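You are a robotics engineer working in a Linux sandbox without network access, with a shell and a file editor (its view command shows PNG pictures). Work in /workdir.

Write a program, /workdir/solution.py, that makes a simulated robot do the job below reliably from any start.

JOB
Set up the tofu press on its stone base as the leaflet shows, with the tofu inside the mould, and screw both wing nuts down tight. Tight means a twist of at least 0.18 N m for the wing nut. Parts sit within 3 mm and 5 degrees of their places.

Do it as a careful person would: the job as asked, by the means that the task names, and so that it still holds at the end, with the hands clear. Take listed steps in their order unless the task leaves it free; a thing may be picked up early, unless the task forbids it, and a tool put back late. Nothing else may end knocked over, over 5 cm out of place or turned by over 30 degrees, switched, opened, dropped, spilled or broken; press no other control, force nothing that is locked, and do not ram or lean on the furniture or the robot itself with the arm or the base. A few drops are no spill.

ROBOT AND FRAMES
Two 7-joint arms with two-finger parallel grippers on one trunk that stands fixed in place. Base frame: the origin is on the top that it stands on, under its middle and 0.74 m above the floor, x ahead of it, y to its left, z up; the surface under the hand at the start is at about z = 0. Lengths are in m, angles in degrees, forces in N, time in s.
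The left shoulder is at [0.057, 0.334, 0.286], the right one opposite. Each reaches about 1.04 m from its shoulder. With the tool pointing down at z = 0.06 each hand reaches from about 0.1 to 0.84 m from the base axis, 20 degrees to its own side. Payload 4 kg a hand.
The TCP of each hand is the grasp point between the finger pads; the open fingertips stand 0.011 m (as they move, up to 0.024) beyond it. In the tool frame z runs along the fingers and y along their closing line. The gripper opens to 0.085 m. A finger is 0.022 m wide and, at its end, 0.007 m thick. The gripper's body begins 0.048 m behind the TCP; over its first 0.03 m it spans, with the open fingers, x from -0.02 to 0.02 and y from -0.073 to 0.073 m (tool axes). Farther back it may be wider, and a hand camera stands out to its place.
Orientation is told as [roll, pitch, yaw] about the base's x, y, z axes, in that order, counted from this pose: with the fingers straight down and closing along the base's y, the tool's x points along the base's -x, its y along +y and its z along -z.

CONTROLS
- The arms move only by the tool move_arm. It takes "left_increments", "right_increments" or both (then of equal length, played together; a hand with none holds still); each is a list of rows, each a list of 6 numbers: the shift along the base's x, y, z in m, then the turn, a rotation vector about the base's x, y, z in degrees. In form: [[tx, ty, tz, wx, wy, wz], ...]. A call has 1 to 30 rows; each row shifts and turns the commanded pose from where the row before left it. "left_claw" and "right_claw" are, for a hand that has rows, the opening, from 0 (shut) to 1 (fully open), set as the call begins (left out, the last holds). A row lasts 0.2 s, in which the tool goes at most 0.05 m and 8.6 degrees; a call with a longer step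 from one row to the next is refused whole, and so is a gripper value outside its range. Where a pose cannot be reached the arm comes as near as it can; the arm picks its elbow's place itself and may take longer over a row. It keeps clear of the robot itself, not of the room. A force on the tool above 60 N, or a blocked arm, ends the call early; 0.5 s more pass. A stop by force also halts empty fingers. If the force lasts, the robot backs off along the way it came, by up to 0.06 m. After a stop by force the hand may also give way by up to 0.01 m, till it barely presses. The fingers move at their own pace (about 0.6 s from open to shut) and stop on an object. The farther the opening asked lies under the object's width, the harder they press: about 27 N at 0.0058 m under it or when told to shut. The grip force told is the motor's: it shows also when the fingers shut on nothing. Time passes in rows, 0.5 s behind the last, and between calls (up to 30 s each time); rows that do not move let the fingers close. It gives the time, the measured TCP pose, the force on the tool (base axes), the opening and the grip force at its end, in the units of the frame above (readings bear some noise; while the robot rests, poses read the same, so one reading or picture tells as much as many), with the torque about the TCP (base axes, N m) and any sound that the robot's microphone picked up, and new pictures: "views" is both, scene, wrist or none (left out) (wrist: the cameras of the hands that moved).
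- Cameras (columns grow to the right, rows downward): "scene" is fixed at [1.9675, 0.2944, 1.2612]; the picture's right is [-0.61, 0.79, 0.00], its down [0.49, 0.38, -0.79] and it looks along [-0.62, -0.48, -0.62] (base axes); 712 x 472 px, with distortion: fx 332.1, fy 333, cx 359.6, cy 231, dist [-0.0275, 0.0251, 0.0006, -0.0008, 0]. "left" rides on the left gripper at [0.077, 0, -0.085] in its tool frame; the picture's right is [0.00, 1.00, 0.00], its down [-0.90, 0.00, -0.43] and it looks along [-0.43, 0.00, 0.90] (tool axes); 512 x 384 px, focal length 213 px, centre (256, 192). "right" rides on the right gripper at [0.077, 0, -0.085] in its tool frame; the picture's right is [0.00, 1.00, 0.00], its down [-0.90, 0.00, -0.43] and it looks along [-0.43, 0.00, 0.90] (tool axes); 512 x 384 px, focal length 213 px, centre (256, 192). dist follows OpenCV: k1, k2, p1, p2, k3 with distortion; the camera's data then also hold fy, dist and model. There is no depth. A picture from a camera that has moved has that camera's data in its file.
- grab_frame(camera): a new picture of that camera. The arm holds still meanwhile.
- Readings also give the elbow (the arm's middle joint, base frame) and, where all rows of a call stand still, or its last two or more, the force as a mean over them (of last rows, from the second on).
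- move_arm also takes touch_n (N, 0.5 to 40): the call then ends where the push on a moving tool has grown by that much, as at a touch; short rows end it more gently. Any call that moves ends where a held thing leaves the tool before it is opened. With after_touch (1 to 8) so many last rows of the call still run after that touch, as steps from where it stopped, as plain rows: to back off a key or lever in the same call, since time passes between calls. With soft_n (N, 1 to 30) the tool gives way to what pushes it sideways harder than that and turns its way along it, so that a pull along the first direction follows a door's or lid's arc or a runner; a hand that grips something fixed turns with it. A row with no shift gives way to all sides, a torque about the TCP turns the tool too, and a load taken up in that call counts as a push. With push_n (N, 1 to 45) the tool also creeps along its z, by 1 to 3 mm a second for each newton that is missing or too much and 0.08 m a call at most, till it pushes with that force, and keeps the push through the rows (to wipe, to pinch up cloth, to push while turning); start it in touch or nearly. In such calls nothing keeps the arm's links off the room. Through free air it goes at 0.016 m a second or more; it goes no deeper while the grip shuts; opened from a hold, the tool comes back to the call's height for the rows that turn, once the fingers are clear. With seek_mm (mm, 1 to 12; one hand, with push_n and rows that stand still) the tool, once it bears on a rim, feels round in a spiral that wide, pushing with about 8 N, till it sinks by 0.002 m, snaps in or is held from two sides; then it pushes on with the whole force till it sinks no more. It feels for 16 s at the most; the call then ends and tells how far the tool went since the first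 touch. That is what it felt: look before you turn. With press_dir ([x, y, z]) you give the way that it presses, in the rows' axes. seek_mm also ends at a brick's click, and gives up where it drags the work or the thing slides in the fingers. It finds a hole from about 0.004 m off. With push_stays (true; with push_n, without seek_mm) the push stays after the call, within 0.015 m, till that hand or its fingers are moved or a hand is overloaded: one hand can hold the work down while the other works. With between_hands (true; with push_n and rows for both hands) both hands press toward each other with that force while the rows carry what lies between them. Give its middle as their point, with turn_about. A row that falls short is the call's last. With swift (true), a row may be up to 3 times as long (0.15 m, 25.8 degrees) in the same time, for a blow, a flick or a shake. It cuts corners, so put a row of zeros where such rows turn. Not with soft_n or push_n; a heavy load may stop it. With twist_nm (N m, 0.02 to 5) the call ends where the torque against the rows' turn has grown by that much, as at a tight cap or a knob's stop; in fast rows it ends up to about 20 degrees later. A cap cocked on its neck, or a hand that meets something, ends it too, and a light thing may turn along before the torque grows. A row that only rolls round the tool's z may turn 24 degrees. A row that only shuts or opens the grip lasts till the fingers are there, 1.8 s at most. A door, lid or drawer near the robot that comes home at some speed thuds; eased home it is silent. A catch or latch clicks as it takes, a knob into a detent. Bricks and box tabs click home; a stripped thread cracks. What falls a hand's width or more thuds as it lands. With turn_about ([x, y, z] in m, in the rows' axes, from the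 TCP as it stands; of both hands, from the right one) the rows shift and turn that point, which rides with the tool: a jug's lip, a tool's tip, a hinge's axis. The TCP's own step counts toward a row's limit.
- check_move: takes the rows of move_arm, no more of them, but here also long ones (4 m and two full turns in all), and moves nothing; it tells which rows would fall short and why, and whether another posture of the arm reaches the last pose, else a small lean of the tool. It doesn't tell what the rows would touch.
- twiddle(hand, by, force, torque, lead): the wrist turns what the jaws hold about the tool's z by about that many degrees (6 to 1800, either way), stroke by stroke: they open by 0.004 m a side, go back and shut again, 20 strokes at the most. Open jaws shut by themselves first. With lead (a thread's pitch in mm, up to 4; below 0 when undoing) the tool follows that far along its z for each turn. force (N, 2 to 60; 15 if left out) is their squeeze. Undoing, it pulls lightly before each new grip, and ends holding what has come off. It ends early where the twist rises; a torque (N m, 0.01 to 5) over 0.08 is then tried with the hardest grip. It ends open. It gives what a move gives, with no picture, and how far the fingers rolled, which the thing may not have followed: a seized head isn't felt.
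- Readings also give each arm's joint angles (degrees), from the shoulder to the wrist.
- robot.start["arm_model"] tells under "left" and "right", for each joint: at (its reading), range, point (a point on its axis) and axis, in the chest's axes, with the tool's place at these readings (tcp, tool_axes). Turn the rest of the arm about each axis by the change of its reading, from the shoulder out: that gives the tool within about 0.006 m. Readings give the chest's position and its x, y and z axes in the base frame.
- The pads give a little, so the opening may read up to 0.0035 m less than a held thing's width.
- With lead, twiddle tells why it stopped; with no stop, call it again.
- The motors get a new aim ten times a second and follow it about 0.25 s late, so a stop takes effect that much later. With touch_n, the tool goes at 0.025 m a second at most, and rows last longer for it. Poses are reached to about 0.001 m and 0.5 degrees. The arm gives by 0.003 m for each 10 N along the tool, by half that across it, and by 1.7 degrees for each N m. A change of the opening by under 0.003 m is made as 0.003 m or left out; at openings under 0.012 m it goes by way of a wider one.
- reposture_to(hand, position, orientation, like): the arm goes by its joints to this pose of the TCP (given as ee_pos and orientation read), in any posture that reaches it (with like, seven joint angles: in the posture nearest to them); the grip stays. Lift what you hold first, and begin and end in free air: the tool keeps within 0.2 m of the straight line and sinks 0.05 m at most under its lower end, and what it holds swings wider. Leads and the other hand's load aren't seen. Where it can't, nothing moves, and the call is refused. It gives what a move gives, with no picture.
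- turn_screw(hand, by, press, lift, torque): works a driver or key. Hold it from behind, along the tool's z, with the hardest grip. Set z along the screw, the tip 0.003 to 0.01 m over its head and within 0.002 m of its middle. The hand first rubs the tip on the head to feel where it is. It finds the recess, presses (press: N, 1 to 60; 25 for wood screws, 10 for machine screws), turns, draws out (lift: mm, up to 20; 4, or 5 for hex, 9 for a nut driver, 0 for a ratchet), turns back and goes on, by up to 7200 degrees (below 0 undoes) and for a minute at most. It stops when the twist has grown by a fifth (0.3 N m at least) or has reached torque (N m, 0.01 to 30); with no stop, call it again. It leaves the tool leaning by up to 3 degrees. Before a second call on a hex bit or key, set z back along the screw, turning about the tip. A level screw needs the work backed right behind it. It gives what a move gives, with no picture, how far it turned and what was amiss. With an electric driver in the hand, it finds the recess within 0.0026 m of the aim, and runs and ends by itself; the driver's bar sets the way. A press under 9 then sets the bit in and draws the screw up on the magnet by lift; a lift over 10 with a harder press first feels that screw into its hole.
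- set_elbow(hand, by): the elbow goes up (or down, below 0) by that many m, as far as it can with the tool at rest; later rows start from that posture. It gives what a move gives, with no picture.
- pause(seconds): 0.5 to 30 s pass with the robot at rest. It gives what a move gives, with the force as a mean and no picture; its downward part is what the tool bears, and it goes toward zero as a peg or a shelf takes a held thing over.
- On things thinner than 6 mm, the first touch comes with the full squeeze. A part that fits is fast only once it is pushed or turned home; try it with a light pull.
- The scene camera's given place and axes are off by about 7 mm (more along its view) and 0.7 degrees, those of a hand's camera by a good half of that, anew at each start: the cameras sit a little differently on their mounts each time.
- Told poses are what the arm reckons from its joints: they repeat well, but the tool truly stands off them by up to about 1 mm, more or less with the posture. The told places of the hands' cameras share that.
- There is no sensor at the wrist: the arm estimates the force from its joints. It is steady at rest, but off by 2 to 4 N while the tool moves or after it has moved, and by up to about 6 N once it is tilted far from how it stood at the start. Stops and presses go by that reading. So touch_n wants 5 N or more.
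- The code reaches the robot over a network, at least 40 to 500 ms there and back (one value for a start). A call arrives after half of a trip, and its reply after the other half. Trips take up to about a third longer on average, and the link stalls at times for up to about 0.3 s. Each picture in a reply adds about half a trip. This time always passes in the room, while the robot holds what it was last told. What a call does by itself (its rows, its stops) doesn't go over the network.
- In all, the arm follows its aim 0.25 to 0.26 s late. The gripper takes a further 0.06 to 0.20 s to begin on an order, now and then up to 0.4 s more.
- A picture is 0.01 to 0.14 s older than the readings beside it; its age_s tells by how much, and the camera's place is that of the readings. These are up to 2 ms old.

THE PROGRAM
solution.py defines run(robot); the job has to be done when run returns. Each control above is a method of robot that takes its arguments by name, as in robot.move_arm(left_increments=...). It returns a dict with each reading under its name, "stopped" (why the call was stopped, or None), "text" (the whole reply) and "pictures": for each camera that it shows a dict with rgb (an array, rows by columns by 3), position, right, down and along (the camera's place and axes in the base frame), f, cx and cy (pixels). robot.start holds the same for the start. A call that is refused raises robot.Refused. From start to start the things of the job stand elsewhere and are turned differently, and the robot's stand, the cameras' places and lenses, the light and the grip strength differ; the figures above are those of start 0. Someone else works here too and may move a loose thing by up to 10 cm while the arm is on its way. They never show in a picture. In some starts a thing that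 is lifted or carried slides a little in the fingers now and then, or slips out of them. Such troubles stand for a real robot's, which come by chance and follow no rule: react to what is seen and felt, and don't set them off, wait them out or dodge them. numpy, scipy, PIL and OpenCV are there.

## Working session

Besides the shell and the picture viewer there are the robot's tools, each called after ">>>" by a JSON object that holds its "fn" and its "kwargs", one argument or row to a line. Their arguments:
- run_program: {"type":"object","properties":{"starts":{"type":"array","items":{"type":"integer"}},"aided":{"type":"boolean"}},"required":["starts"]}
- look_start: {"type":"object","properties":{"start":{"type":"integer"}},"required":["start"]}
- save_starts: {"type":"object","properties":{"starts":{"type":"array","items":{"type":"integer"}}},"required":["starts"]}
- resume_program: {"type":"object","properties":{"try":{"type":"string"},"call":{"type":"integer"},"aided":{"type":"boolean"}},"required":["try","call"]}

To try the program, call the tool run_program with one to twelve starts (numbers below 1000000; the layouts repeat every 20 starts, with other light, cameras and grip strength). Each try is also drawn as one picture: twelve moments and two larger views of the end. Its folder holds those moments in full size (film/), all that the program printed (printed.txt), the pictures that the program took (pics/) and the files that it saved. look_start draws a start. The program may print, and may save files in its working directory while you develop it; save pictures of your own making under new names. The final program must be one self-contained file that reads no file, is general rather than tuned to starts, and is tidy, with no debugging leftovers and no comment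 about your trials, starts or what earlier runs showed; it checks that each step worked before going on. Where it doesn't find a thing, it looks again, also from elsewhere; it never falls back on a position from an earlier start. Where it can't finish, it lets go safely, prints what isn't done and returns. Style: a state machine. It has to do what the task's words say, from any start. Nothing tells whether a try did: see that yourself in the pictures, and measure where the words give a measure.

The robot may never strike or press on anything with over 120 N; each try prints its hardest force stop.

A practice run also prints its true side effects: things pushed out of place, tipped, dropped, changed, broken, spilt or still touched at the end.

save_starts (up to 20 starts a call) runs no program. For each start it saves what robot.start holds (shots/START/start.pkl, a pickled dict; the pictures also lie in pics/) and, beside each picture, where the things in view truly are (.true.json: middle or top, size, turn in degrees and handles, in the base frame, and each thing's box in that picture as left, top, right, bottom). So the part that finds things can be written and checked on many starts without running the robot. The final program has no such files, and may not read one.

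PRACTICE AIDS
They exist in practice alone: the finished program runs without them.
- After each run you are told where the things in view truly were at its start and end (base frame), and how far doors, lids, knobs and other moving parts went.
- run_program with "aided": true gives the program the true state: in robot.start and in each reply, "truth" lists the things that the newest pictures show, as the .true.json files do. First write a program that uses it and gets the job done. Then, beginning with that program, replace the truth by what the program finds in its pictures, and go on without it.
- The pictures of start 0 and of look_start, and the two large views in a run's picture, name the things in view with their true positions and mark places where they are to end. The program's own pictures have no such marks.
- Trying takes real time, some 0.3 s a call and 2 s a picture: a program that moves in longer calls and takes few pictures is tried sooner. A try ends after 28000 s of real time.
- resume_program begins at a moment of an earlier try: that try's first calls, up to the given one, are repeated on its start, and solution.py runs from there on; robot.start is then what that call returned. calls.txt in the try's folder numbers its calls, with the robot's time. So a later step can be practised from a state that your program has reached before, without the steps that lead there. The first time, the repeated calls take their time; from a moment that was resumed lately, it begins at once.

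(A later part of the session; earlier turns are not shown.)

```bash
cd /workdir; cat src/i_job.py | head -290
```

```text
# ---------------------------------------------------------------- the job, as a state machine

class Job:
    """Each state is a method that does one thing, checks it, and returns the next state."""

    PATIENCE, STROKES = 8, 18
    SIDES = {"right": ["drain board", "tofu", "pressing board", "block", "wing nut"],
             "left": ["crossbar", "long board", "long board", "short board", "short board", "wing nut"]}

    def __init__(self, robot):
        self.robot = robot
        self.bench = Bench()
        self.arms = right, left = [Pilot(robot, name, self.bench) for name in ("right", "left")]
        right.partner, left.partner = left, right
        self.arm = left
        self.uncalibrated = list(self.arms)
        self.todo = list(ORDER)
        self.part = None
        self.moves = []
        self.side_error = self.placed = self.trouble = None
        self.troubles = self.surveys = self.attempts = self.shifts = self.strokes = 0

    def run(self):
        state = self.next_part
        while state:
            try:
                note(state.__name__, self.todo[:1])
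                state = state()
            except (Trouble, ValueError, self.robot.Refused) as trouble:
                print(f"{self.todo[0]}: {trouble}")
                if isinstance(trouble, ValueError): note("Error", __import__("traceback").format_exc()[-900:])  #DBG
                self.troubles += 1
                self.trouble = trouble
                state = self.recover if self.troubles <= self.PATIENCE + 3 else self.finish

    @property
    def move(self):
        return self.moves[0]

    @property
    def goal(self):
        return self.bench.base.pose @ self.move.goal

    def use(self, arm):
        arm.partner.park()
        self.arm = arm

    def overview(self):
        """Pictures of the table on the side of the arm, from other places each time."""
        arm, views = self.arm, []
        nudge = np.array([(0, 0), (0, 0), (0.05, -0.06), (-0.02, 0.06), (0.04, 0.03)][self.surveys % 5])
        self.surveys += 1
        for spot, yaw in (((0.52, 0.28), 35), ((0.44, 0.20), 90), ((0.44, 0.28), 140)):
            x, y = spot + nudge
            arm.travel(viewing_pose(np.array([x, y * arm.side, 0]), yaw * arm.side, 18, 0.44), FULL_OPENING)
            views.append(arm.look())
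        return views

    # ------------------------------------------------------------ states: finding things

    def get_bearings(self):
        """Finds the base and the things on one side, and learns how that side's camera sits on its hand."""
        bench, arm = self.bench, self.uncalibrated[0]
        self.use(arm)
        views = self.overview()
        finds = [find for view in views
                 for find in Bench().detect([view], "base", rest_poses("base", (0.52, 0), 0), 0.2, 2)]
        share, base = max(finds, key=lambda find: find[0], default=(0, None))
        note("base", share)
        if share < 0.5:
            raise Trouble("the stone base was not found")
        bench.press = [base]
        self.calibrate()
        self.uncalibrated.pop(0)
        for kind, poses, reach in (("leaflet", [flat_pose(0.2, 0, 0, yaw) for yaw in range(70, 111, 2)], 0.16),
                                   ("tray", rest_poses("tray", (0.48, 0.29 * arm.side), 0), 0.2)):
            if kind == "tray" or all(thing.kind != kind for thing in bench.furnishings):
                finds = bench.detect(views, kind, poses, reach, 6)
                note(kind, [round(f[0], 2) for f in finds], finds[0][1].centre * 1000 if finds else "")
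                bench.furnishings += [thing for share, thing in finds[:1] if share > 0.45]
        self.take_stock(views)
        for thing in bench.things:
            bench.make_room(thing)
        bench.stands = [Thing(stand, levelled(part.pose, TRAY_FLOOR * MM) @ pose(x * MM * X))
                        for part in bench.loose for stand, x in STANDS.get(part.kind, [])]
        return self.next_part

    def calibrate(self):
        """Looks at the base from all round, and finds the camera mount with which the pictures agree."""
        arm, base = self.arm, self.bench.base
        angles = (-100, 25), (-35, 15), (35, 40), (100, 5), (60, 15), (50, -30)
        views = arm.look_at(base.pose[:3, 3] + 0.05 * Z, 0.30, angles)
        for view in views:
            poses = [levelled(base.pose, 0) @ flat_pose(0, 0, 0, swing) for swing in (-2, 0, 2)]
            view.error[:3] = base.pose[:3, 3] - search([view], base.shape, poses, 0.03)[0][:3, 3]
        body = Body([base], (30, 30, 0.7), (0.05, 0.05, 10), expected=levelled(base.pose, 0))
        fit(views, [body], [], reaches=(7, 6, 5, 4, 3, 3), view_play=(6, 0.5))
        fit(views, [body], [], reaches=(3, 3, 2, 2, 2, 2), calibrate=arm)
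        note("cal", [round(support([view], base, []), 2) for view in views], twist_between(CAMERA, arm.mount) * 1000)
        if len(views) < 3 or min(support([view], base, []) for view in views) < 0.5:
            arm.mount = CAMERA
            raise Trouble(f"the pictures of the {arm.name} camera do not agree")
        arm.outline_margin = 1.5 * MM
        arm.grey = np.median(np.vstack([view.sample(view.project(apply(base.pose, base.shape.core[:16]))[0])
                                        for view in views]), axis=0)

    def take_stock(self, views, wanted=()):
        """Finds the loose parts that are still to be fitted on this arm's side."""
        bench, side = self.bench, self.arm.side
        bench.loose = [part for part in bench.loose if part.pose[1, 3] * side < 0]
        for kind in self.SIDES[self.arm.name] + list(wanted):
            if sum(part.kind == kind for part in bench.loose) < self.todo.count(kind):
                poses = rest_poses(kind, (0.46, 0.27 * side), (13 if kind == "crossbar" else 3) * MM)
                finds = bench.detect(views, kind, poses, 0.27)
                note(kind, [round(f[0], 2) for f in finds], finds[0][1].centre * 1000 if finds else "")
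                bench.loose += [part for share, part in finds[:1] if share > 0.42]

    def next_part(self):
        if not self.todo or self.troubles > self.PATIENCE:
            return self.finish
        if self.uncalibrated:
            return self.get_bearings
        if self.placed is not None:
            return self.inspect
        known = [part for part in self.bench.loose if part.kind == self.todo[0]]
        if not known:
            return self.look_around
        self.part = max(known, key=lambda part: (part is self.part, part.pose[1, 3] * self.arm.side > 0))
        self.use(self.arms[int(self.part.pose[1, 3] > 0)])
        return self.examine

    def look_around(self):
        """Searches both sides of the table for the next part."""
        kind = self.todo[0]
        for arm in sorted(self.arms, key=lambda arm: (kind not in self.SIDES[arm.name], arm is not self.arm)):
            self.use(arm)
            views = self.overview()
            self.take_stock(views, [kind])
            if any(part.kind == kind for part in self.bench.loose):
                return self.next_part
            if self.bench.find_stray(views, kind, (0.47, 0.22 * arm.side), 0.28):
                return self.next_part
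        raise Trouble("it is nowhere to be seen")

    def look_nearby(self):
        """Searches around the spot where the part last was."""
        spot = self.part.centre * (1, 1, 0)
        self.bench.loose.remove(self.part)
        self.use(self.arms[int(spot[1] > 0)])
        views = self.arm.look_at(spot + 0.02 * Z, 0.32, ((65, 22), (0, 10), (-65, 22)))
        self.part = self.bench.find_stray(views, self.part.kind, spot, 0.14)
        for view in views:
            record(view, self.bench.things)
        return self.next_part

    def examine(self):
        """Takes a close look at the part from two sides."""
        part, bench = self.part, self.bench
        bench.make_room(part)
        views = self.arm.look_at(part.centre, 0.14 + 0.6 * part.shape.radius, ((50, 22), (-50, 22)))
        poses = [pose(part.pose[:3, 3], turn(Z, swing) @ part.pose[:3, :3]) for swing in (0, -3, 3, -7, 7)]
        lowest = apply(part.pose, part.shape.corners)[:, 2].min()
        if part.kind == "wing nut":
            poses += rest_poses(part.kind, part.centre, lowest if lowest > 0.018 else bench.ground(part.centre))
        before, spread, fits = part.pose, 8 if part.kind == "wing nut" else 2, []
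        nearby = search(views, part.shape, poses, 0.035, 2, bench.others(part))
        poses = [shifted(place, twist_between(before, nearby[0])[:3] * (1, 1, 0)) for place in poses]
        nearby += search(views, part.shape, poses, 0.035, 1, bench.others(part))
        level = resting(part.kind, on_its_face(nearby[-1]), apply(nearby[-1], part.shape.centre), max(lowest, 0))
        for part.pose, bonus in [(level, 0.03), *((place, 0) for place in [before, *nearby])]:
            fit(views, [Body([part], (5, 5, 4), (spread, spread, 5))], bench.things, reaches=(5, 4, 4, 3, 2, 2))
            fits.append((evidence(views, part, bench.things) + bonus, part.pose))
        share, part.pose = max(fits, key=lambda option: option[0])
        note("examine", share, part.centre * 1000, part.pose[2, :3], TRUTH(views[-1], part))
        for view in views:
            record(view, bench.things)
        if share > SEEN and colour_match(views, part, bench.things) > 0.45:
            return self.return_to_nut if self.is_on_stud() else self.plan
        part.pose = before
        raise Lost("it is not where it was seen")

    # ------------------------------------------------------------ states: fitting a part

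    def plan(self):
        """Chooses how to take the part to its seat: with one hand, or else from one hand to the other."""
        near, far = self.arm, self.arm.partner
        planners = [near.fit_alone, far.fit_alone, near.fit_with_partner, far.fit_with_partner]
        for planner in planners + [near.move_aside] * (self.shifts < 4):
            moves = planner(self.part)
            if moves:
                note("plan", [(m.arm.name, m.purpose, m.grip.cost, round(m.arm.slack(m.goal @ m.grip.hand)), np.int32(m.goal[:3, 3] * 1000).tolist()) for m in moves])
                self.moves = [move._replace(goal=inverse(self.bench.base.pose) @ move.goal) for move in moves]
                self.use(self.move.arm)
                return self.pick
        if self.part.failed_grips and self.part.kind != "wing nut":
            self.part.failed_grips = []
            return self.plan
        return self.nudge

    def nudge(self):
        """Pushes a part that lies too near to something into the open."""
        self.shifts += 1
        if self.shifts > 8:
            raise Trouble("no grip is free")
        arm = self.arm
        start, end = arm.shove(self.part)
        arm.travel(shifted(start, 0.04 * Z), 0)
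        if not arm.feel(start):
            arm.feel(end, touch=7)
            self.part.pose = shifted(self.part.pose, twist_between(start, arm.pose)[:3] * (0.7, 0.7, 0))
            arm.go(shifted(arm.pose, -4 * MM * unit(end[:3, 3] - start[:3, 3])))
        arm.go(shifted(arm.pose, 0.05 * Z), stride=0.015)
        self.part.failed_grips = []
        return self.examine

    def close_in(self, arm, grip, outward):
        """From 0.06 m off in the direction outward, looks at the part once more, goes to it and grips it."""
        part, giver = self.part, arm.partner
        scene = self.bench.things + [giver.body]
        part.failed_grips.append(grip)
        arm.travel(shifted(part.pose @ grip.hand, 0.06 * outward), grip.opening)
        view = arm.look()
        if giver.load:
            find_in_hand([view], part, giver.pose, scene)
        else:
            fit([view], [Body([part], (2, 2, 0.5), (0.3, 0.3, 2))], scene, view_play=RIGID)
        share = evidence([view], part, scene)
        record(view, scene)
        if share < SEEN - (0.22 if giver.load else 0.05):
            part.failed_grips = []
            raise Trouble("it is no longer where it was seen")
        goal = part.pose @ grip.hand
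        arm.go(shifted(goal, 0.035 * outward), stride=0.015)
        for distance in (4 * MM, 0):
            if arm.feel(shifted(goal, distance * outward)) and gap(arm.pose, goal)[0] > 2.5 * MM:
                raise Trouble("the fingers met something")
        if part.kind == "tofu":
            arm.cradle(grip.width)
        else:
            arm.set_opening(0)
        note("pick", share, twist_between(goal, arm.pose)[:3] * 1000, arm.opening, arm.squeeze, arm.force, TRUTH(view, part))
        if not self.is_gripping(arm, grip):
            raise Trouble("the fingers did not close on it")
        part.failed_grips = []
        view = arm.look()
        record(view, scene)
        astray = twist_between(np.eye(4), inverse(view.hand) @ goal) * (1, 0, 1, 0, 1, 0)
        arm.load, arm.hold = part, twisted(np.eye(4), astray) @ inverse(grip.hand)
        self.attempts = 0

    def pick(self):
        outward = way_out(self.part.pose @ self.move.grip.hand)
        self.close_in(self.arm, self.move.grip, outward)
        self.arm.go(shifted(self.arm.pose, 0.02 * outward), stride=0.006)
        return self.carry

    def is_gripping(self, arm, grip):
        if self.part.kind == "tofu":
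            return arm.opening < grip.width and (arm.squeeze > 0.8 or arm.mean_squeeze() > 0.35)
        return abs(arm.opening - grip.width) < 4.5

    def follow_load(self):
        """Checks that the part is still in the fingers, and notes where the hand has brought it."""
        self.part.pose = self.arm.pose @ self.arm.hold
        if not self.is_gripping(self.arm, self.move.grip):
            raise Trouble("it slipped out of the fingers")

    def hand_for(self, height):
        """The hand's pose that brings the part so many mm above its goal."""
        return shifted(self.goal, height * MM * Z) @ inverse(self.arm.hold)

    def carry(self):
        height = {FIT: FITS[self.part.kind].gates[0] + 24, PUT_DOWN: 24, PASS_ON: 0}[self.move.purpose]
        self.follow_load()
        self.arm.travel(self.hand_for(height))
        self.follow_load()
        if self.move.purpose == FIT:
            self.arm.partner.watch_over(self.arm.pose, self.hand_for(0), skip=2 * self.troubles)
            self.side_error = None
        return {FIT: self.lower, PUT_DOWN: self.put_down, PASS_ON: self.take_over}[self.move.purpose]

    def take_over(self):
        """The other hand grips the part that is held out to it, and the first lets go."""
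        giver, (taker, grip, _, _) = self.arm, self.moves[1]
        self.close_in(taker, grip, -(self.part.pose @ grip.hand)[:3, 2])
        giver.set_opening(self.moves.pop(0).grip.opening)
        giver.load, self.arm = None, taker
        giver.draw_back(0.07)
```

```bash
cd /workdir; cat src/i_job.py | tail -n +291
```

```text
        giver.park()
        return self.carry

    def watch(self):
        """Measures, from above and from the side, how the part sits in the hand and where the press is."""
        part, bench, arm = self.part, self.bench, self.arm
        views = top, side = arm.look(), arm.partner.look()
        self.follow_load()
        if part.kind == "tofu":
            part.shape = model_tofu(round(arm.opening))
        scene = bench.things + [arm.body]
        if self.side_error is None:
            bench.nudge_press(top, scene)
            align(side, bench.press, scene)
            fit(views, [bench.press_body()], scene, (4, 3, 3, 2), (RIGID, LOOSE))
        else:
            side.error = self.side_error
        if not bench.shows_press(views, scene):
            record(side, scene)
            record(top, scene)
            raise Displaced("the press is no longer where it was seen")
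        slid = find_in_hand(views, part, top.hand, scene)
        fit(views, [Body([part], 1, (1.5, 2, 2), axes=top.hand[:3, :3]), bench.press_body()], scene, (3, 2, 2),
            (RIGID, LOOSE))
        self.side_error = side.error
        change = twist_between(arm.hold, inverse(top.hand) @ part.pose)
        arm.hold = twisted(arm.hold, change * (1 if slid else 0.6))
        part.pose = top.hand @ arm.hold
        error = twist_between(self.move.goal, inverse(bench.base.pose) @ part.pose)
        note("  watch", np.array([support([view], thing, scene) for thing in (part, bench.base) for view in views]), "chg", np.r_[change[:3] * 1000, np.degrees(change[3:])].round(1), "err", np.r_[error[:3] * 1000, np.degrees(error[3:])].round(1), "F", round(arm.force[2]), TRUTH(top, part))
        for view in views:
            record(view, scene)
        if max(evidence([view], part, scene) for view in views) < SEEN - 0.12:
            raise Trouble("it is not seen between the fingers")
        return misfit(part, self.goal)

    def lower(self):
        """Steers the part down by sight, in small steps wherever it is about to enter a close fit."""
        arm, (gates, play), stop = self.arm, FITS[self.part.kind], self.move.grip.stop
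        aside, height = self.watch()
        hovers, unloaded = 0, arm.force[2]
        while height > stop + 0.5:
            gate = max([gate for gate in gates if gate < height + 0.5], default=-9)
            lined_up = aside < play * (0.55 + 0.05 * hovers)
            if height - gate > 10:
                goal = self.hand_for(max(gate + 7, stop - 1.5))
            elif height - gate > 3.2 or (height > gate and not lined_up):
                goal = self.hand_for(max(height - 2.7, gate + 1.5))
                goal = twisted(goal, twist_between(goal, arm.pose) * (0.35, 0.35, 0, 0.35, 0.35, 0.35))
                hovers += height - gate < 3.2
            else:
                goal = shifted(arm.pose, min(gate - 2.5 - height, -2.5) * MM * Z)
            touch = 5 + min(2 * self.attempts, 6) * (height < gates[-1] - 3)
            touched = arm.feel(goal, touch)
            aside, height = self.watch()
            borne = arm.force[2] - unloaded
            if height < stop + 2 and (touched or borne > 4):
                break
            if touched or borne > touch + 1:
                note("BLOCKED", height)
                return self.try_again
        return self.start_thread if self.part.kind == "wing nut" else self.release

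    def try_again(self):
        """By turns, lifts the part a little to line it up anew, and lets the hand feel round for the way in."""
        self.attempts += 1
        if self.attempts > 6:
            raise Trouble("it does not go home")
        if self.attempts % 2 or self.part.kind == "tofu":
            self.arm.go(shifted(self.arm.pose, 8 * MM * Z), stride=0.004)
        else:
            self.arm.play([[0.0] * 6] * 3, push_n=6, seek_mm=2.5, press_dir=[0, 0, -1])
            note("SEEK", self.arm.force)
        return self.lower

    def put_down(self):
        self.shifts += 1
        self.arm.feel(self.hand_for(-2), touch=5)
        self.part.pose = self.arm.pose @ self.arm.hold
        return self.release

    def start_thread(self):
        """Turns the nut onto its thread as far as the wrist goes, and lets go of it."""
        arm, nut = self.arm, self.part
        arm.partner.park()
        arm.turn_about_z(-STROKE_END - arm.wrist_strain(arm.pose), TIGHT + 0.1, about=nut.pose[:3, 3] - arm.pose[:3, 3])
        nut.pose = flat_pose(*self.goal[:3, 3], heading((arm.pose @ arm.hold)[:3, 0]))
        arm.set_opening(NUT_SPAN + 12)
        arm.load = None
        self.strokes = 0
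        view = arm.look()
        fit([view], [Body([nut], (0.7, 0.7, 2), (1, 1, 8))], self.bench.things, view_play=RIGID)
        note("on stud", support([view], nut, self.bench.things), (nut.pose[:3, 3] - self.goal[:3, 3]) * 1000, TRUTH(view, nut))
        record(view, self.bench.things)
        if evidence([view], nut, self.bench.things) < SEEN - 0.12:
            raise Trouble("it does not stay on the stud")
        nut.pose = flat_pose(*self.goal[:3, 3], heading(nut.pose[:3, 0]))
        return self.screw

    def is_on_stud(self):
        """Whether the part is a nut that sits on a stud, and has not been turned there in vain."""
        seen = inverse(self.bench.base.pose) @ self.part.pose
        x, y, z = seen[:3, 3] / MM
        return (self.part.kind == "wing nut" and seen[2, 2] > 0.96 and np.hypot(abs(x) - STUD_X, y) < 25
                and -8 < z - BAR_TOP < (10 if self.strokes <= self.STROKES else 5))

    def return_to_nut(self):
        above = shifted(levelled(self.part.pose, BAR_TOP * MM), 0.065 * Z)
        self.arm.travel(pose(above[:3, 3], hand_rotation(self.arm.easy_yaw(above))), NUT_SPAN + 12)
        self.moves = [Move(self.arm, grips("wing nut")[0], None, FIT)]
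        self.strokes = 0
        return self.screw

    def screw(self):
        """Half a turn: the half-open fingers come in behind the wings and push them round like a fork."""
        arm, nut = self.arm, self.part
        self.strokes += 1
        if self.strokes > self.STROKES:
            raise Trouble("it does not get tight")
        place = pose((*nut.pose[:2, 3], (BAR_TOP + 6 + finger_reach(FORK)) * MM))
        easy = arm.easy_yaw(place)
        meeting = wrap(heading(nut.pose[:3, 0]) + 90 + FORK_ANGLE - easy - 25, 180) + 25
        arm.go(place @ pose(rotation=hand_rotation(easy + meeting + 25)), swing=8)
        arm.set_opening(FORK)
        if abs(arm.opening - FORK) > 4:
            raise Trouble("the fingers do not get in between its wings")
        tight = self.push_round()
        yaw = split_yaw(arm.pose[:3, :3])[0]
        nut.pose = flat_pose(*nut.pose[:2, 3], BAR_TOP * MM, yaw - FORK_ANGLE - 90)
        note("stroke", self.strokes, yaw - FORK_ANGLE - 90, arm.force, arm.moment[2], arm.opening)
        arm.go(place @ pose(rotation=hand_rotation(yaw + 25)))
        arm.set_opening(NUT_SPAN + 12)
        if not tight:
            return self.screw
        self.moves = [self.move._replace(goal=inverse(self.bench.base.pose) @ nut.pose)]
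        return self.release

    def push_round(self):
        """Turns to the stroke's end, in small steps while the nut resists. Returns whether it read as tight twice."""
        arm, slow_steps, proofs = self.arm, 0, 0
        for _ in range(120):
            rest = STROKE_END + arm.wrist_strain(arm.pose)
            if proofs == 2 or rest < 3:
                break
            if not slow_steps:
                slow_steps = 12 * arm.turn_about_z(-rest, TIGHT + 0.05)
                continue
            arm.play([[0, 0, 0, 0, 0, -2.0], [0.0] * 6, [0.0] * 6])
            note("twists", arm.moment[2], arm.squeeze)
            proofs += arm.moment[2] >= TIGHT and arm.squeeze >= PRYING
            slow_steps = 12 if arm.squeeze > PRYING / 2 else slow_steps - 1
        return proofs == 2

    def release(self):
        arm = self.arm
        arm.set_opening(min(self.move.grip.opening, self.move.grip.width + 7))
        arm.load = None
        self.part.shape = model(self.part.kind)
        if self.move.purpose == FIT:
            self.placed = inverse(self.bench.base.pose) @ self.part.pose
        arm.go(shifted(arm.pose, 0.055 * Z), stride=0.01)
        return self.next_part

    def inspect(self):
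        """Checks from two sides that the part sits where it should."""
        part, bench, seat = self.part, self.bench, self.move.goal
        self.use(self.arm)
        part.pose = bench.base.pose @ self.placed
        views = self.arm.look_at(part.centre, 0.15 + 0.6 * part.shape.radius, ((-45, 22), (45, 22)))
        bench.nudge_press(views[0], bench.things, [part])
        fit(views, [Body([part], 3, 3), bench.press_body()], bench.things)
        error = twist_between(seat, inverse(bench.base.pose) @ part.pose)
        note("INSPECT", part.kind, support(views, part, bench.things), error[:3] * 1000, np.degrees(error[3:]), TRUTH(views[-1], part))
        aside, height = misfit(part, bench.base.pose @ seat)
        for view in views:
            record(view, bench.things)
        if not bench.shows_press(views, bench.things):
            raise Displaced("the press is no longer where it was seen")
        self.placed = None
        if evidence(views, part, bench.things) < SEEN - 0.1 or aside > 2.5 or not -4.5 < height < 2.5:
            raise Trouble("it does not sit in its place")
        seen = inverse(bench.base.pose) @ part.pose
        part.pose = bench.base.pose @ levelled(seen, seat[2, 3])
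        fit(views, [Body([part], (2, 2, 0.1), (0.05, 0.05, 2)), bench.press_body()], bench.things, reaches=(2, 2, 2))
        bench.loose.remove(part)
        bench.press.append(part)
        self.todo.pop(0)
        self.part, self.moves = None, []
        self.troubles = self.shifts = 0
        return self.next_part

    # ------------------------------------------------------------ states: trouble, and the end

    def recover(self):
        """Frees the empty hands, and chooses how to go on."""
        lost = isinstance(self.trouble, Lost)
        for arm in (self.arm.partner, self.arm):
            used = [move.grip for move in self.moves if move.arm is arm]
            if arm.load:
                self.part.pose = arm.pose @ arm.hold
                if not self.is_gripping(arm, used[0]):
                    arm.load, lost = None, True
                    self.part.shape = model(self.part.kind)
            if not arm.load and arm.opening < FULL_OPENING - 2:
                arm.set_opening(max([arm.opening] + [grip.opening for grip in used]))
                with suppress(Trouble):
                    arm.draw_back()
        if isinstance(self.trouble, Displaced):
            return self.find_press
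        if self.arm.load:
            return self.start_over
        if self.placed is not None:
            self.arm = self.arm.partner
        return self.look_nearby if lost and self.troubles <= self.PATIENCE else self.next_part

    def start_over(self):
        """With the part still in the hand: brings it to its goal once more, or else puts it down."""
        arm = self.arm
        arm.partner.park()
        with suppress(Trouble):
            arm.go(shifted(arm.pose, 0.02 * Z), stride=0.005)
        self.attempts += 4
        self.follow_load()
        if self.attempts > 7 or self.troubles > self.PATIENCE:
            place = arm.spare_place(self.part, self.move.grip)
            if place is not None:
                self.moves = [self.move._replace(goal=inverse(self.bench.base.pose) @ place, purpose=PUT_DOWN)]
        return self.carry

    def find_press(self):
        """Looks for the press with a free hand, while the other keeps out of the way."""
        holder, seeker = self.arm, self.arm.partner
        seeker.park()
        holder.travel(holder.parking)
        views = seeker.look_at(self.bench.base.centre, 0.33, ((50, 20), (-50, 20)))
        if not self.bench.follow_press(views):
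            raise Displaced("the press was not found")
        seeker.park()
        return self.carry if holder.load else self.next_part

    def finish(self):
        """Lets go of what a hand may still hold, takes both hands out of the way, and reports."""
        for arm in (self.arm, self.arm.partner):
            for step in [arm.let_go] * bool(arm.load) + [arm.park]:
                with suppress(Trouble, ValueError, self.robot.Refused):
                    step()
        print(f"Not done: {', '.join(self.todo)}." if self.todo else "The press is set up and both nuts are tight.")


def run(robot):
    Job(robot).run()
```

```bash
cd /workdir; cat src/h_pilot.py src/g_parts.py
```

```text
# ---------------------------------------------------------------- choosing grips and ways

FIT, PUT_DOWN, PASS_ON = "fit", "put down", "pass on"
Move = namedtuple("Move", "arm grip goal purpose")
OVER_ALL_PARTS, OVER_ALL_THINGS = 0.085, 0.36
# The fingers point down at least this much when they take a part up or set it down.
STEEP = -0.65


def hands_apart(give, take):
    """Whether one hand can come to its grip on a part, and the other leave its own, without their touching."""
    giver, taker = hand_model(give.opening), hand_model(take.opening)
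    high = pose(Z)
    return all(clearance(taker, high @ take.hand @ pose(-a * Z), [Thing("hand", high @ give.hand @ pose(-b * Z), giver)])
               > 3 * MM for a, b in ((0, 0), (0.02, 0), (0, 0.02)))


class Pilot(Arm):
    """An arm that knows the table. It finds grips and ways such that its joints are at ease and nothing is hit."""

    def __init__(self, robot, name, bench):
        super().__init__(robot, name)
        self.bench = bench
        self.partner = None
        self.load = self.hold = None
        self.parking = pose((0.40, 0.46 * self.side, 0.30), hand_rotation(90 * self.side))

    @property
    def body(self):
        return Thing("hand", self.pose, hand_model(round(self.opening)))

    def is_clear(self, place, opening, margin):
        """Whether the hand at a pose, and its load, stay margin mm off all else."""
        movers = [(hand_model(round(opening)), place)] + ([(self.load.shape, place @ self.hold)] if self.load else [])
        return all(self.bench.is_free(*mover, margin, self.load, [self.partner.body]) for mover in movers)

    def ways(self, goal, opening):
        """Waypoints up from here, across at the lowest clear height and down to goal: straight, or by an easy spot."""
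        lowest = max(self.pose[2, 3], goal[2, 3])
        if np.linalg.norm(goal[:2, 3] - self.pose[:2, 3]) > 0.03:
            below = apply(self.pose @ self.hold, self.load.shape.corners)[:, 2].min() if self.load else np.inf
            lowest = max(lowest, OVER_ALL_PARTS + max(self.pose[2, 3] - below, 0.025))
        spot = pose((0.54, 0.3 * self.side, 0), self.pose[:3, :3])
        yaw = self.easy_yaw(spot) + (self.wrist_strain(self.pose) + self.wrist_strain(goal)) / 2
        for detour in ([], [spot], [pose(spot[:3, 3], hand_rotation(yaw))]):
            for height in np.arange(lowest, 0.5, 0.02):
                level = [shifted(place, Z * (height - place[2, 3])) for place in (self.pose, *detour, goal)]
                if all(self.is_clear(place, opening, 15) for place in self.route(level[1:], 0.025, 15, level[0])):
                    yield [*level, goal]
                    break

    def try_travel(self, goal, opening):
        """Goes to goal if there is a way that the arm can take. Returns whether there was."""
        for waypoints in self.ways(goal, opening or self.opening):
            if self.can_reach(waypoints):
                self.go(*waypoints, opening=opening, stride=0.02 if self.load else 0.035)
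                return True
        return False

    def travel(self, goal, opening=None):
        remedies = [self.untangle, self.rise]
        while not self.try_travel(goal, opening):
            if not remedies:
                raise Trouble(f"the {self.name} arm finds no way to its goal")
            remedies.pop()()

    def rise(self):
        """Goes up above all things as far as it can, and turns the fingers down on the way."""
        note("RISE", self.name, self.joints)
        top = pose((*self.pose[:2, 3], OVER_ALL_THINGS), hand_rotation(split_yaw(self.pose[:3, :3])[0]))
        clear = shifted(self.pose, min(OVER_ALL_THINGS - self.pose[2, 3], 0.08) * Z)
        self.play(rows_through(self.route([clear, top], 0.025)))

    def untangle(self):
        """Goes by the joints to the posture that has the most room to move."""
        note("UNTANGLE", self.name, self.joints)
        self.rise()
        for _ in range(4 if self.pose[2, 3] > OVER_ALL_THINGS - 0.1 else 0):
            with suppress(self.robot.Refused):
                return self.change_posture(shifted(self.parking, 0.08 * Z), [-20 * self.side, 9, 0, 90, 0, 80, 110])

    def let_go(self):
        """Sets its load down on whatever is below."""
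        height = apply(self.pose @ self.hold, self.load.shape.corners)[:, 2].min()
        self.feel(shifted(self.pose, -height * Z), touch=5)
        self.set_opening(self.opening + 9)
        self.load = None
        self.draw_back()

    def draw_back(self, distance=0.055):
        self.go(self.pose @ pose(-distance * Z), stride=0.01)

    def park(self):
        if np.linalg.norm(self.pose[:2, 3] - self.parking[:2, 3]) > 0.01:
            self.travel(self.parking, FULL_OPENING)
        if self.is_tangled:
            self.untangle()

    def watch_over(self, high, low, skip):
        """Goes to the best side view, after skip others, of the load that the partner lowers from high to low."""
        part, worker = self.partner.load, self.partner.body.shape
        hands = [Thing("hand", place, worker) for place in (high, twisted(high, twist_between(high, low) / 2), low)]
        points = apply(hands[1].pose @ self.partner.hold, part.shape.points[::1 + len(part.shape.points) // 100])
        target, options = points.mean(0), []
        for yaw, slant, roll, distance in product(range(0, 360, 20), (48, 62), (0, 90, -90), (0.2, 0.25, 0.3, 0.36)):
            place = viewing_pose(target, yaw, slant, distance, roll, 12)
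            wrists = [apply(hand, -self.HAND * Z)[1] for hand in (place, high)]
            if (wrists[0] - wrists[1]) * self.side > 0.17 and min(self.slack(place), self.slack(shifted(place, 0.1 * Z))) > 20:
                eye = apply(place, CAMERA[:3, 3])
                hidden = np.any([blocked(cover.shape.solids, *(apply(inverse(cover.pose), p) for p in (eye, points)), 0)
                                 for cover in [hands[1]] + self.bench.press], axis=0)
                options.append(((1 - hidden.mean()) * (abs(unit(eye - target) @ high[:3, 1]) + 0.2) / distance, place))
        free = (place for _, place in sorted(options, key=lambda option: -option[0])
                if all(self.bench.is_free(hand_model(FULL_OPENING), shifted(place, rise * Z), 24, part, hands)
                       for rise in (0, 0.05, 0.1, 0.15)))
        skipped = list(islice(free, skip))
        for place in chain(free, skipped):
            if self.try_travel(place, FULL_OPENING):
                note("spot", np.int32(place[:3, 3] * 1000), place[:3, 2])
                break

    def look_at(self, target, distance, angles):
        """Pictures of a target, each from about a (turn from the easiest yaw, slant) that the hand can take."""
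        views = []
        for swing, slant in angles:
            yaw = self.easy_yaw(pose(target)) - self.side * swing
            options = (viewing_pose(target, yaw + dy, slant + ds, distance + dd)
                       for dd in (0, 0.04, 0.08) for dy in (0, 25, -25, 50, -50) for ds in (0, 12, 24, -12))
            for place in options:
                if self.slack(place) > 10 and self.is_clear(place, FULL_OPENING, 17) and self.try_travel(place, FULL_OPENING):
                    views.append(self.look())
                    break
        if not views:
            raise Trouble(f"the {self.name} hand finds no place to look from")
        return views

    def strain(self, hand, lift=0):
        """A cost for the joints of lowering the hand to a pose by lift mm; infinite if they cannot."""
        slack = min(self.slack(shifted(hand, rise * MM * Z)) for rise in (0, lift))
        return 100 / slack if slack > 4 else np.inf

    def has_room(self, part, grip, place, lift, stop):
        hand = place @ grip.hand
        return all(self.bench.is_free(hand_model(grip.opening), shifted(hand, rise * MM * way_out(hand)), 0.8, part)
                   for rise in np.linspace(stop, lift, 4))

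    def ways_to_lift(self, part):
        """(cost, grip) for the grips that can lift the part as it lies; from the far side, high over all else."""
        lift = 45 if part.centre[1] * self.side > -0.1 else 200
        hands = [(grip, part.pose @ grip.hand) for grip in grips(part.kind)
                 if all(grip is not failed for failed in part.failed_grips)]
        costs = [(self.strain(hand, lift) + grip.cost / 2, grip) for grip, hand in hands if hand[2, 2] < STEEP]
        return [(cost, grip) for cost, grip in costs if cost < np.inf and self.has_room(part, grip, part.pose, 45, 0)]

    def ways_to_seat(self, part):
        """(cost, grip, the best goal for it) for the grips that can lower the part onto one of its seats."""
        goals, lift, found = self.fitting_goals(part.kind), FITS[part.kind].gates[0] + 30, []
        for grip in grips(part.kind):
            hands = [(goal @ grip.hand, goal) for goal in goals if (goal @ grip.hand)[2, 2] < STEEP]
            costs = [(self.strain(hand, lift) + gap(part.pose, goal)[1] / 90 + 20 * max(hand[1, 2] * self.side, 0), goal)
                     for hand, goal in hands if all(grip is not failed for failed in part.failed_grips)]
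            for cost, goal in sorted(costs, key=lambda option: option[0])[:6]:
                if cost < np.inf and self.has_room(part, grip, goal, lift, grip.stop):
                    found.append((cost + grip.cost / 2, grip, goal))
                    break
        return found

    def pairs(self, part, taker):
        """Grips of this arm on the part as it lies, each with a grip and a goal of the taker's, best first."""
        both = product(self.ways_to_lift(part), taker.ways_to_seat(part))
        return [(give, take, goal) for (_, give), (_, take, goal) in sorted(both, key=lambda p: p[0][0] + p[1][0])]

    def fitting_goals(self, kind):
        """The seats that this arm may aim at. Of two studs it leaves its partner the one in easier reach."""
        goals = [self.bench.base.pose @ seat for seat in seats(self.bench, kind)]
        if kind != "wing nut":
            return goals
        studs = np.array([goal[:3, 3] for goal in goals])
        reaches = np.maximum(np.linalg.norm(studs - self.shoulder, axis=1),
                             np.linalg.norm(studs[::-1] - self.partner.shoulder, axis=1))
        return [goal for goal, reach in zip(goals, reaches) if reach < reaches.min() + 0.01]

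    def fit_alone(self, part):
        for give, take, goal in self.pairs(part, self):
            if give is take:
                return [Move(self, give, goal, FIT)]
        return None

    def fit_with_partner(self, part):
        """This arm lifts the part and holds it out to the other, which takes it by a side that suits its seat."""
        for give, take, goal in self.pairs(part, self.partner)[:400]:
            if abs(give.hand[:3, 2] @ take.hand[:3, 2]) < 0.6 and hands_apart(give, take):
                meeting = self.meeting(part, give, take)
                if meeting is not None:
                    return [Move(self, give, meeting, PASS_ON), Move(self.partner, take, goal, FIT)]
        return None

    def move_aside(self, part):
        """Lifts a part by any grip that is free, to put it down where there is room for a better one."""
        for _, grip in sorted(self.ways_to_lift(part), key=lambda option: option[0])[:3]:
            place = self.spare_place(part, grip)
            if place is not None:
                return [Move(self, grip, place, PUT_DOWN)]
        return None

    def meeting(self, part, give, take):
        """A low pose of the part beside the press at which both hands, leaning apart, have it at ease."""
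        down, across = (unit(take.hand[:3, 2] + sign * give.hand[:3, 2]) for sign in (1, -1))
        own_axes = np.c_[across, np.cross(down, across), down]
        axes = np.c_[self.side * Y, self.side * X, -Z]
        options = []
        for swing, lean, pitch, x, y, z in product(range(-60, 61, 20), (-20, 0, 20), (0, 25), (0.44, 0.52, 0.6),
                                                   (0.1, 0.18, 0.26), (0.11, 0.17, 0.24)):
            rotation = turn(Z, swing) @ turn(Y, pitch) @ turn(X, lean) @ axes @ own_axes.T
            place = pose((x, y * self.side, z) - rotation @ part.shape.centre, rotation)
            cost = self.strain(place @ give.hand, 30) + max(self.partner.strain(place @ take.hand @ pose(-back * Z), 30)
                                                           for back in (0, 0.06))
            options.append((cost + 25 * z - 12 * y, place))
        for cost, place in sorted(options, key=lambda option: option[0]):
            movers = [(hand_model(grip.opening), place @ grip.hand @ pose(-back * Z))
                      for grip in (give, take) for back in (0, 0.06)] + [(part.shape, place)]
            if cost < np.inf and all(self.bench.is_free(*mover, 25, part) for mover in movers):
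                return place
        return None

    def spare_place(self, part, grip):
        """A pose with room round it, in both arms' reach if may be, where the part can rest on its lowest face."""
        rest = on_its_face(part.pose)
        room, options = self.bench.elbow_room(part), []
        for x, y, swing in product(np.arange(0.36, 0.66, 0.02), np.arange(0.08, 0.46, 0.02), range(-90, 91, 15)):
            spot = x, y * self.side
            place = resting(part.kind, turn(Z, swing) @ rest, spot, self.bench.ground(spot))
            gap_all_round = min(room(apply(place, part.shape.points[::5])), 0.025)
            if gap_all_round > 0.006 and np.linalg.norm(part.centre[:2] - spot) > 0.03:
                far = max(np.linalg.norm(spot - self.partner.shoulder[:2]) - 0.62, 0)
                cost = self.strain(place @ grip.hand, 60) + 100 * far - 300 * gap_all_round + abs(swing) / 200
                options.append((cost, place))
        for cost, place in sorted(options, key=lambda option: option[0]):
            if (cost < np.inf and self.bench.is_free(part.shape, shifted(place, 3 * MM * Z), 2, part)
                    and self.has_room(part, grip, place, 45, grip.stop)):
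                return place
        return None

    def shove(self, part):
        """Start and end for the shut fingers to push a part along the ground, to where it has room and is in reach."""
        points, room, options = apply(part.pose, part.shape.points), self.bench.elbow_room(part), []
        yaw, fingers = self.easy_yaw(pose(part.centre)), hand_model(0)
        leans = [(0, 0), *product((14, 28, 40), range(0, 360, 45))]
        for azimuth in range(0, 360, 15):
            ahead, left, _ = turn(Z, azimuth).T
            cramped = max(0.32 - np.linalg.norm((part.centre + 0.035 * ahead - self.shoulder)[:2]), 0)
            merit = sum(min(room(points + way * ahead), 0.04) for way in (0.01, 0.02, 0.035)) - 3 * cramped
            behind = ((points - part.centre) @ ahead)[np.abs((points - part.centre) @ left) < 0.013].min()
            for height, (lean, toward) in product((4, 6.5, 10.5, 15), leans):
                tips = np.r_[part.centre[:2], points[:, 2].min() + height * MM]
                rotation = turn(turn(Z, toward) @ X, lean) @ hand_rotation(yaw + wrap(azimuth + 90 - yaw, 180))
                ends = [pose(tips + (behind + way) * ahead, rotation) @ pose(-finger_reach(0) * MM * Z)
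                        for way in (-0.018, 0.006, 0.03)]
                options.append((merit - (height + 3 * lean) * MM / 10, ends))
        for _, ends in sorted(options, key=lambda option: -option[0]):
            if (all(self.strain(end, 40) < 8 and self.bench.is_free(fingers, end, 1.5, part) for end in ends)
                    and clearance(fingers, ends[0], [part]) > 1.5 * MM):
                return ends[::2]
        raise Trouble("no grip is free")


# ---------------------------------------------------------------- how each part is gripped and where it goes

ORDER = ["drain board", "tofu", "long board", "long board", "short board", "short board",
         "pressing board", "block", "crossbar", "wing nut", "wing nut"]

# gates: the heights above its seat at which a part enters a close fit; play: its sideways room there (mm).
Fit = namedtuple("Fit", "gates play")
FITS = {"drain board": Fit((6,), 1.5), "tofu": Fit((1,), 1.5), "long board": Fit((20, 12, 8), 1.0),
        "short board": Fit((60, 30), 0.7), "pressing board": Fit((16,), 1.3), "block": Fit((27,), 1.0),
        "crossbar": Fit((32, 8), 0.6), "wing nut": Fit((11,), 0.6)}

# hand: the hand's pose in the part's frame; width: between the pads (mm); opening: with which they come and go;
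# stop: how far above its seat the part is let go, where the fingers reach below it.
Grip = namedtuple("Grip", "hand width opening cost stop")

# Fingers this far apart (mm) meet a nut's wings this many degrees short of their line; a stroke's end for the wrist.
FORK, FORK_ANGLE, STROKE_END = 28, 43, 100
# A nut counts as tight at this twist (N m), far above what is asked, with its wings prying at the fingers so hard (N).
TIGHT, PRYING = 0.45, 10


def way_out(hand):
    """The steepest direction in which the pads can slide off what is between them."""
    return unit(Z - hand[:3, 1] * hand[2, 1])


def top_grips(tips, width, leans, yaws=(0, 180), frame=np.eye(3), cost=0, room=9, stop=0):
    """Grips from above (in a turned frame), best lean first, whose lowest corner is as deep as tips (mm)."""
    found = []
    for (rank, lean), yaw in product(enumerate(leans), yaws):
        rotation = frame @ hand_rotation(yaw, lean)
        middle = tips + frame[:, 2] * 11 * np.sin(np.radians(abs(lean))) - rotation[:, 2] * finger_reach(width)
        found.append(Grip(pose(middle * MM, rotation), width, round(width + room), cost + rank, stop))
    return found


def nut_grips():
    """From above by the wing tips, to screw it on; along its axis when it lies; by the tips when it rests on them."""
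    found = top_grips((0, 0, 8), NUT_SPAN, (0,), (90, 270))
    for side in SIGNS:
        for cost, roll, depth, leans in ((0, 0, 6, [0]), (2, 0, 4, [0]), (4, NUT_ROLL, 6.5, [0]),
                                         (6, -NUT_ROLL, 6.5, [0]), (7, 0, 7, [14, -14])):
            frame = turn(Z, roll) @ turn(X, -90 * side)
            found += top_grips(frame @ (0, 0, -depth) + (0, 0, 9.7), 19.4, leans, frame=frame, cost=cost)
        frame = turn(X, -NUT_PITCH * side)
        floor = (model("wing nut").corners @ frame[:, 2]).min() / MM
        found += top_grips(16.5 * Z + frame[:, 2] * (floor + 1.6 - 16.5 * frame[2, 2]), NUT_SPAN, (0,), (90, 270), frame, 9)
    return found


def side_grips(kind):
    """Grips on a part's box, from all sides and at all places along them, for when it lies awkwardly."""
    shape = model(kind)
    solids = shape.solids[:1] if kind == "pressing board" else shape.solids
    corners = np.vstack([solid.corners for solid in solids]) / MM
    middle, size = (corners.max(0) + corners.min(0)) / 2, np.ptp(corners, axis=0)
    found = []
    for (across, up), sign in product(permutations(np.eye(3), 2), SIGNS):
        frame = np.c_[np.cross(across, up * sign), across, up * sign]
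        length, width, height = size @ np.abs(frame)
        for offset in np.linspace(-1, 1, 1 + 2 * int(length / 32)) * max(length / 2 - 14, 0) * (length >= 32):
            tips = middle + frame @ (offset, 0, max(1.5 - height / 2, height / 2 - (26 if kind == "tofu" else 14)))
            if width < 70:
                found += top_grips(tips, width, (0,), frame=frame, cost=8 + abs(offset) / 8, room=7)
    return found


@cache
def grips(kind):
    if kind == "wing nut":
        return nut_grips()
    if kind == "block":
        frames = [turn(Z, yaw) @ LYING for yaw in range(0, 360, 20)]
        return usual_grips(kind) + [grip for frame in frames
                                    for grip in top_grips(frame @ (0, 0, -8) + 18 * Z, 36, (0,), frame=frame, cost=8)]
    return usual_grips(kind) + side_grips(kind)


def usual_grips(kind):
    all_round = range(0, 360, 30)
    if kind == "drain board":
        return [grip for side in SIGNS for offset, depth in ((0, 12.5), (0, 18), (25, 12.5), (-25, 12.5))
                for grip in top_grips((offset, 46.85 * side, depth), 13.7, (0, 10, -10), room=6,
                                      cost=depth - 12.5 + abs(offset) / 4)]
    if kind == "tofu":
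        return top_grips((0, 0, 8), 52, (10, 20, 0, -15))
    if kind == "long board":
        return top_grips((0, 0, 46.5), 10, (5, 12, -5, -12))
    if kind == "short board":
        return top_grips((0, 0, 46), 10, (5, 12, -5, -12, 18, -18))
    if kind == "pressing board":
        return top_grips((0, 0, 19), 15, (0, 10, -10, 20, -20), all_round)
    if kind == "block":
        return top_grips((0, 0, 12), 42, (0, 10, -10, 20, -20), all_round)
    return top_grips((0, 0, -4), 28, (10, 0), stop=4.5)


def seats(bench, kind):
    """The poses, in the base's frame, at which a part may end, judged by the parts that sit there already."""
    def on(below, x, y, z):
        return levelled(below, below[2, 3]) @ pose((x * MM, y * MM, z * MM))

    def middle(poses):
        return np.mean([place[:3, 3] for place in poses], axis=0)

    if kind == "drain board":
        places = [on(np.eye(4), 0, 0, RECESS_FLOOR)]
    elif kind == "tofu":
        places = [on(*bench.seated("drain board"), 0, 0, SLAT_TOP)]
    elif kind == "long board":
        places = [on(*bench.seated("drain board"), 0, 34 * side, PLATE_TOP) for side in SIGNS]
        for first in bench.seated(kind):
            taken, free = sorted(places, key=lambda place: gap(place, first)[0])
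            places = [shifted(free, np.clip(first[:3, 3] - taken[:3, 3], -0.5 * MM, 0.5 * MM) * (1, 1, 0))]
    elif kind == "short board":
        places = []
        for end in SIGNS:
            a, b = (apply(board, (0.055 * end * np.sign(board[0, 0]), 0, 0)) for board in bench.seated("long board"))
            across = 90 + np.clip(wrap(heading(b - a) - 90, 180), -0.7, 0.7)
            places.append(flat_pose(*(a + b) / 2, across))
        places = [place for place in places if all(gap(place, other)[0] > 0.02 for other in bench.seated(kind))]
    elif kind == "pressing board":
        sides, ends = bench.seated("long board"), bench.seated("short board")
        yaw = np.mean([wrap(heading(side[:3, 0]), 180) for side in sides])
        places = [flat_pose(middle(ends)[0], middle(sides)[1], bench.seated("tofu")[0][2, 3] + 36 * MM, yaw)]
    elif kind == "block":
        places = [on(*bench.seated("pressing board"), 0, 0, 10) @ flat_pose(0, 0, 0, yaw) for yaw in (0, 60, 120)]
    elif kind == "crossbar":
        places = [flat_pose(0, 0, max(bench.seated("block")[0][2, 3] + 36 * MM, SHOULDER * MM))]
    else:
        places = [flat_pose(STUD_X * MM * end, 0, (STUD_TOP - FITS[kind].gates[0]) * MM, yaw)
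                  for end in SIGNS for yaw in range(0, 180, 20)
                  if all(nut[0, 3] * end < 0 for nut in bench.seated(kind))]
    return [place @ flat_pose(0, 0, 0, yaw) for place in places for yaw in (0, 180)]


def misfit(part, goal):
    """How far the part's underside lies beside the goal's at its worst point, and how far above it at most (mm)."""
    heights = part.shape.corners @ goal[2, :3]
    corners = part.shape.corners[heights < heights.min() + MM]
    if part.kind in ("block", "wing nut"):
        corners = np.zeros((1, 3))
    error = (apply(part.pose, corners) - apply(goal, corners)) / MM
    return np.linalg.norm(error[:, :2], axis=1).max(), error[:, 2].max()
```

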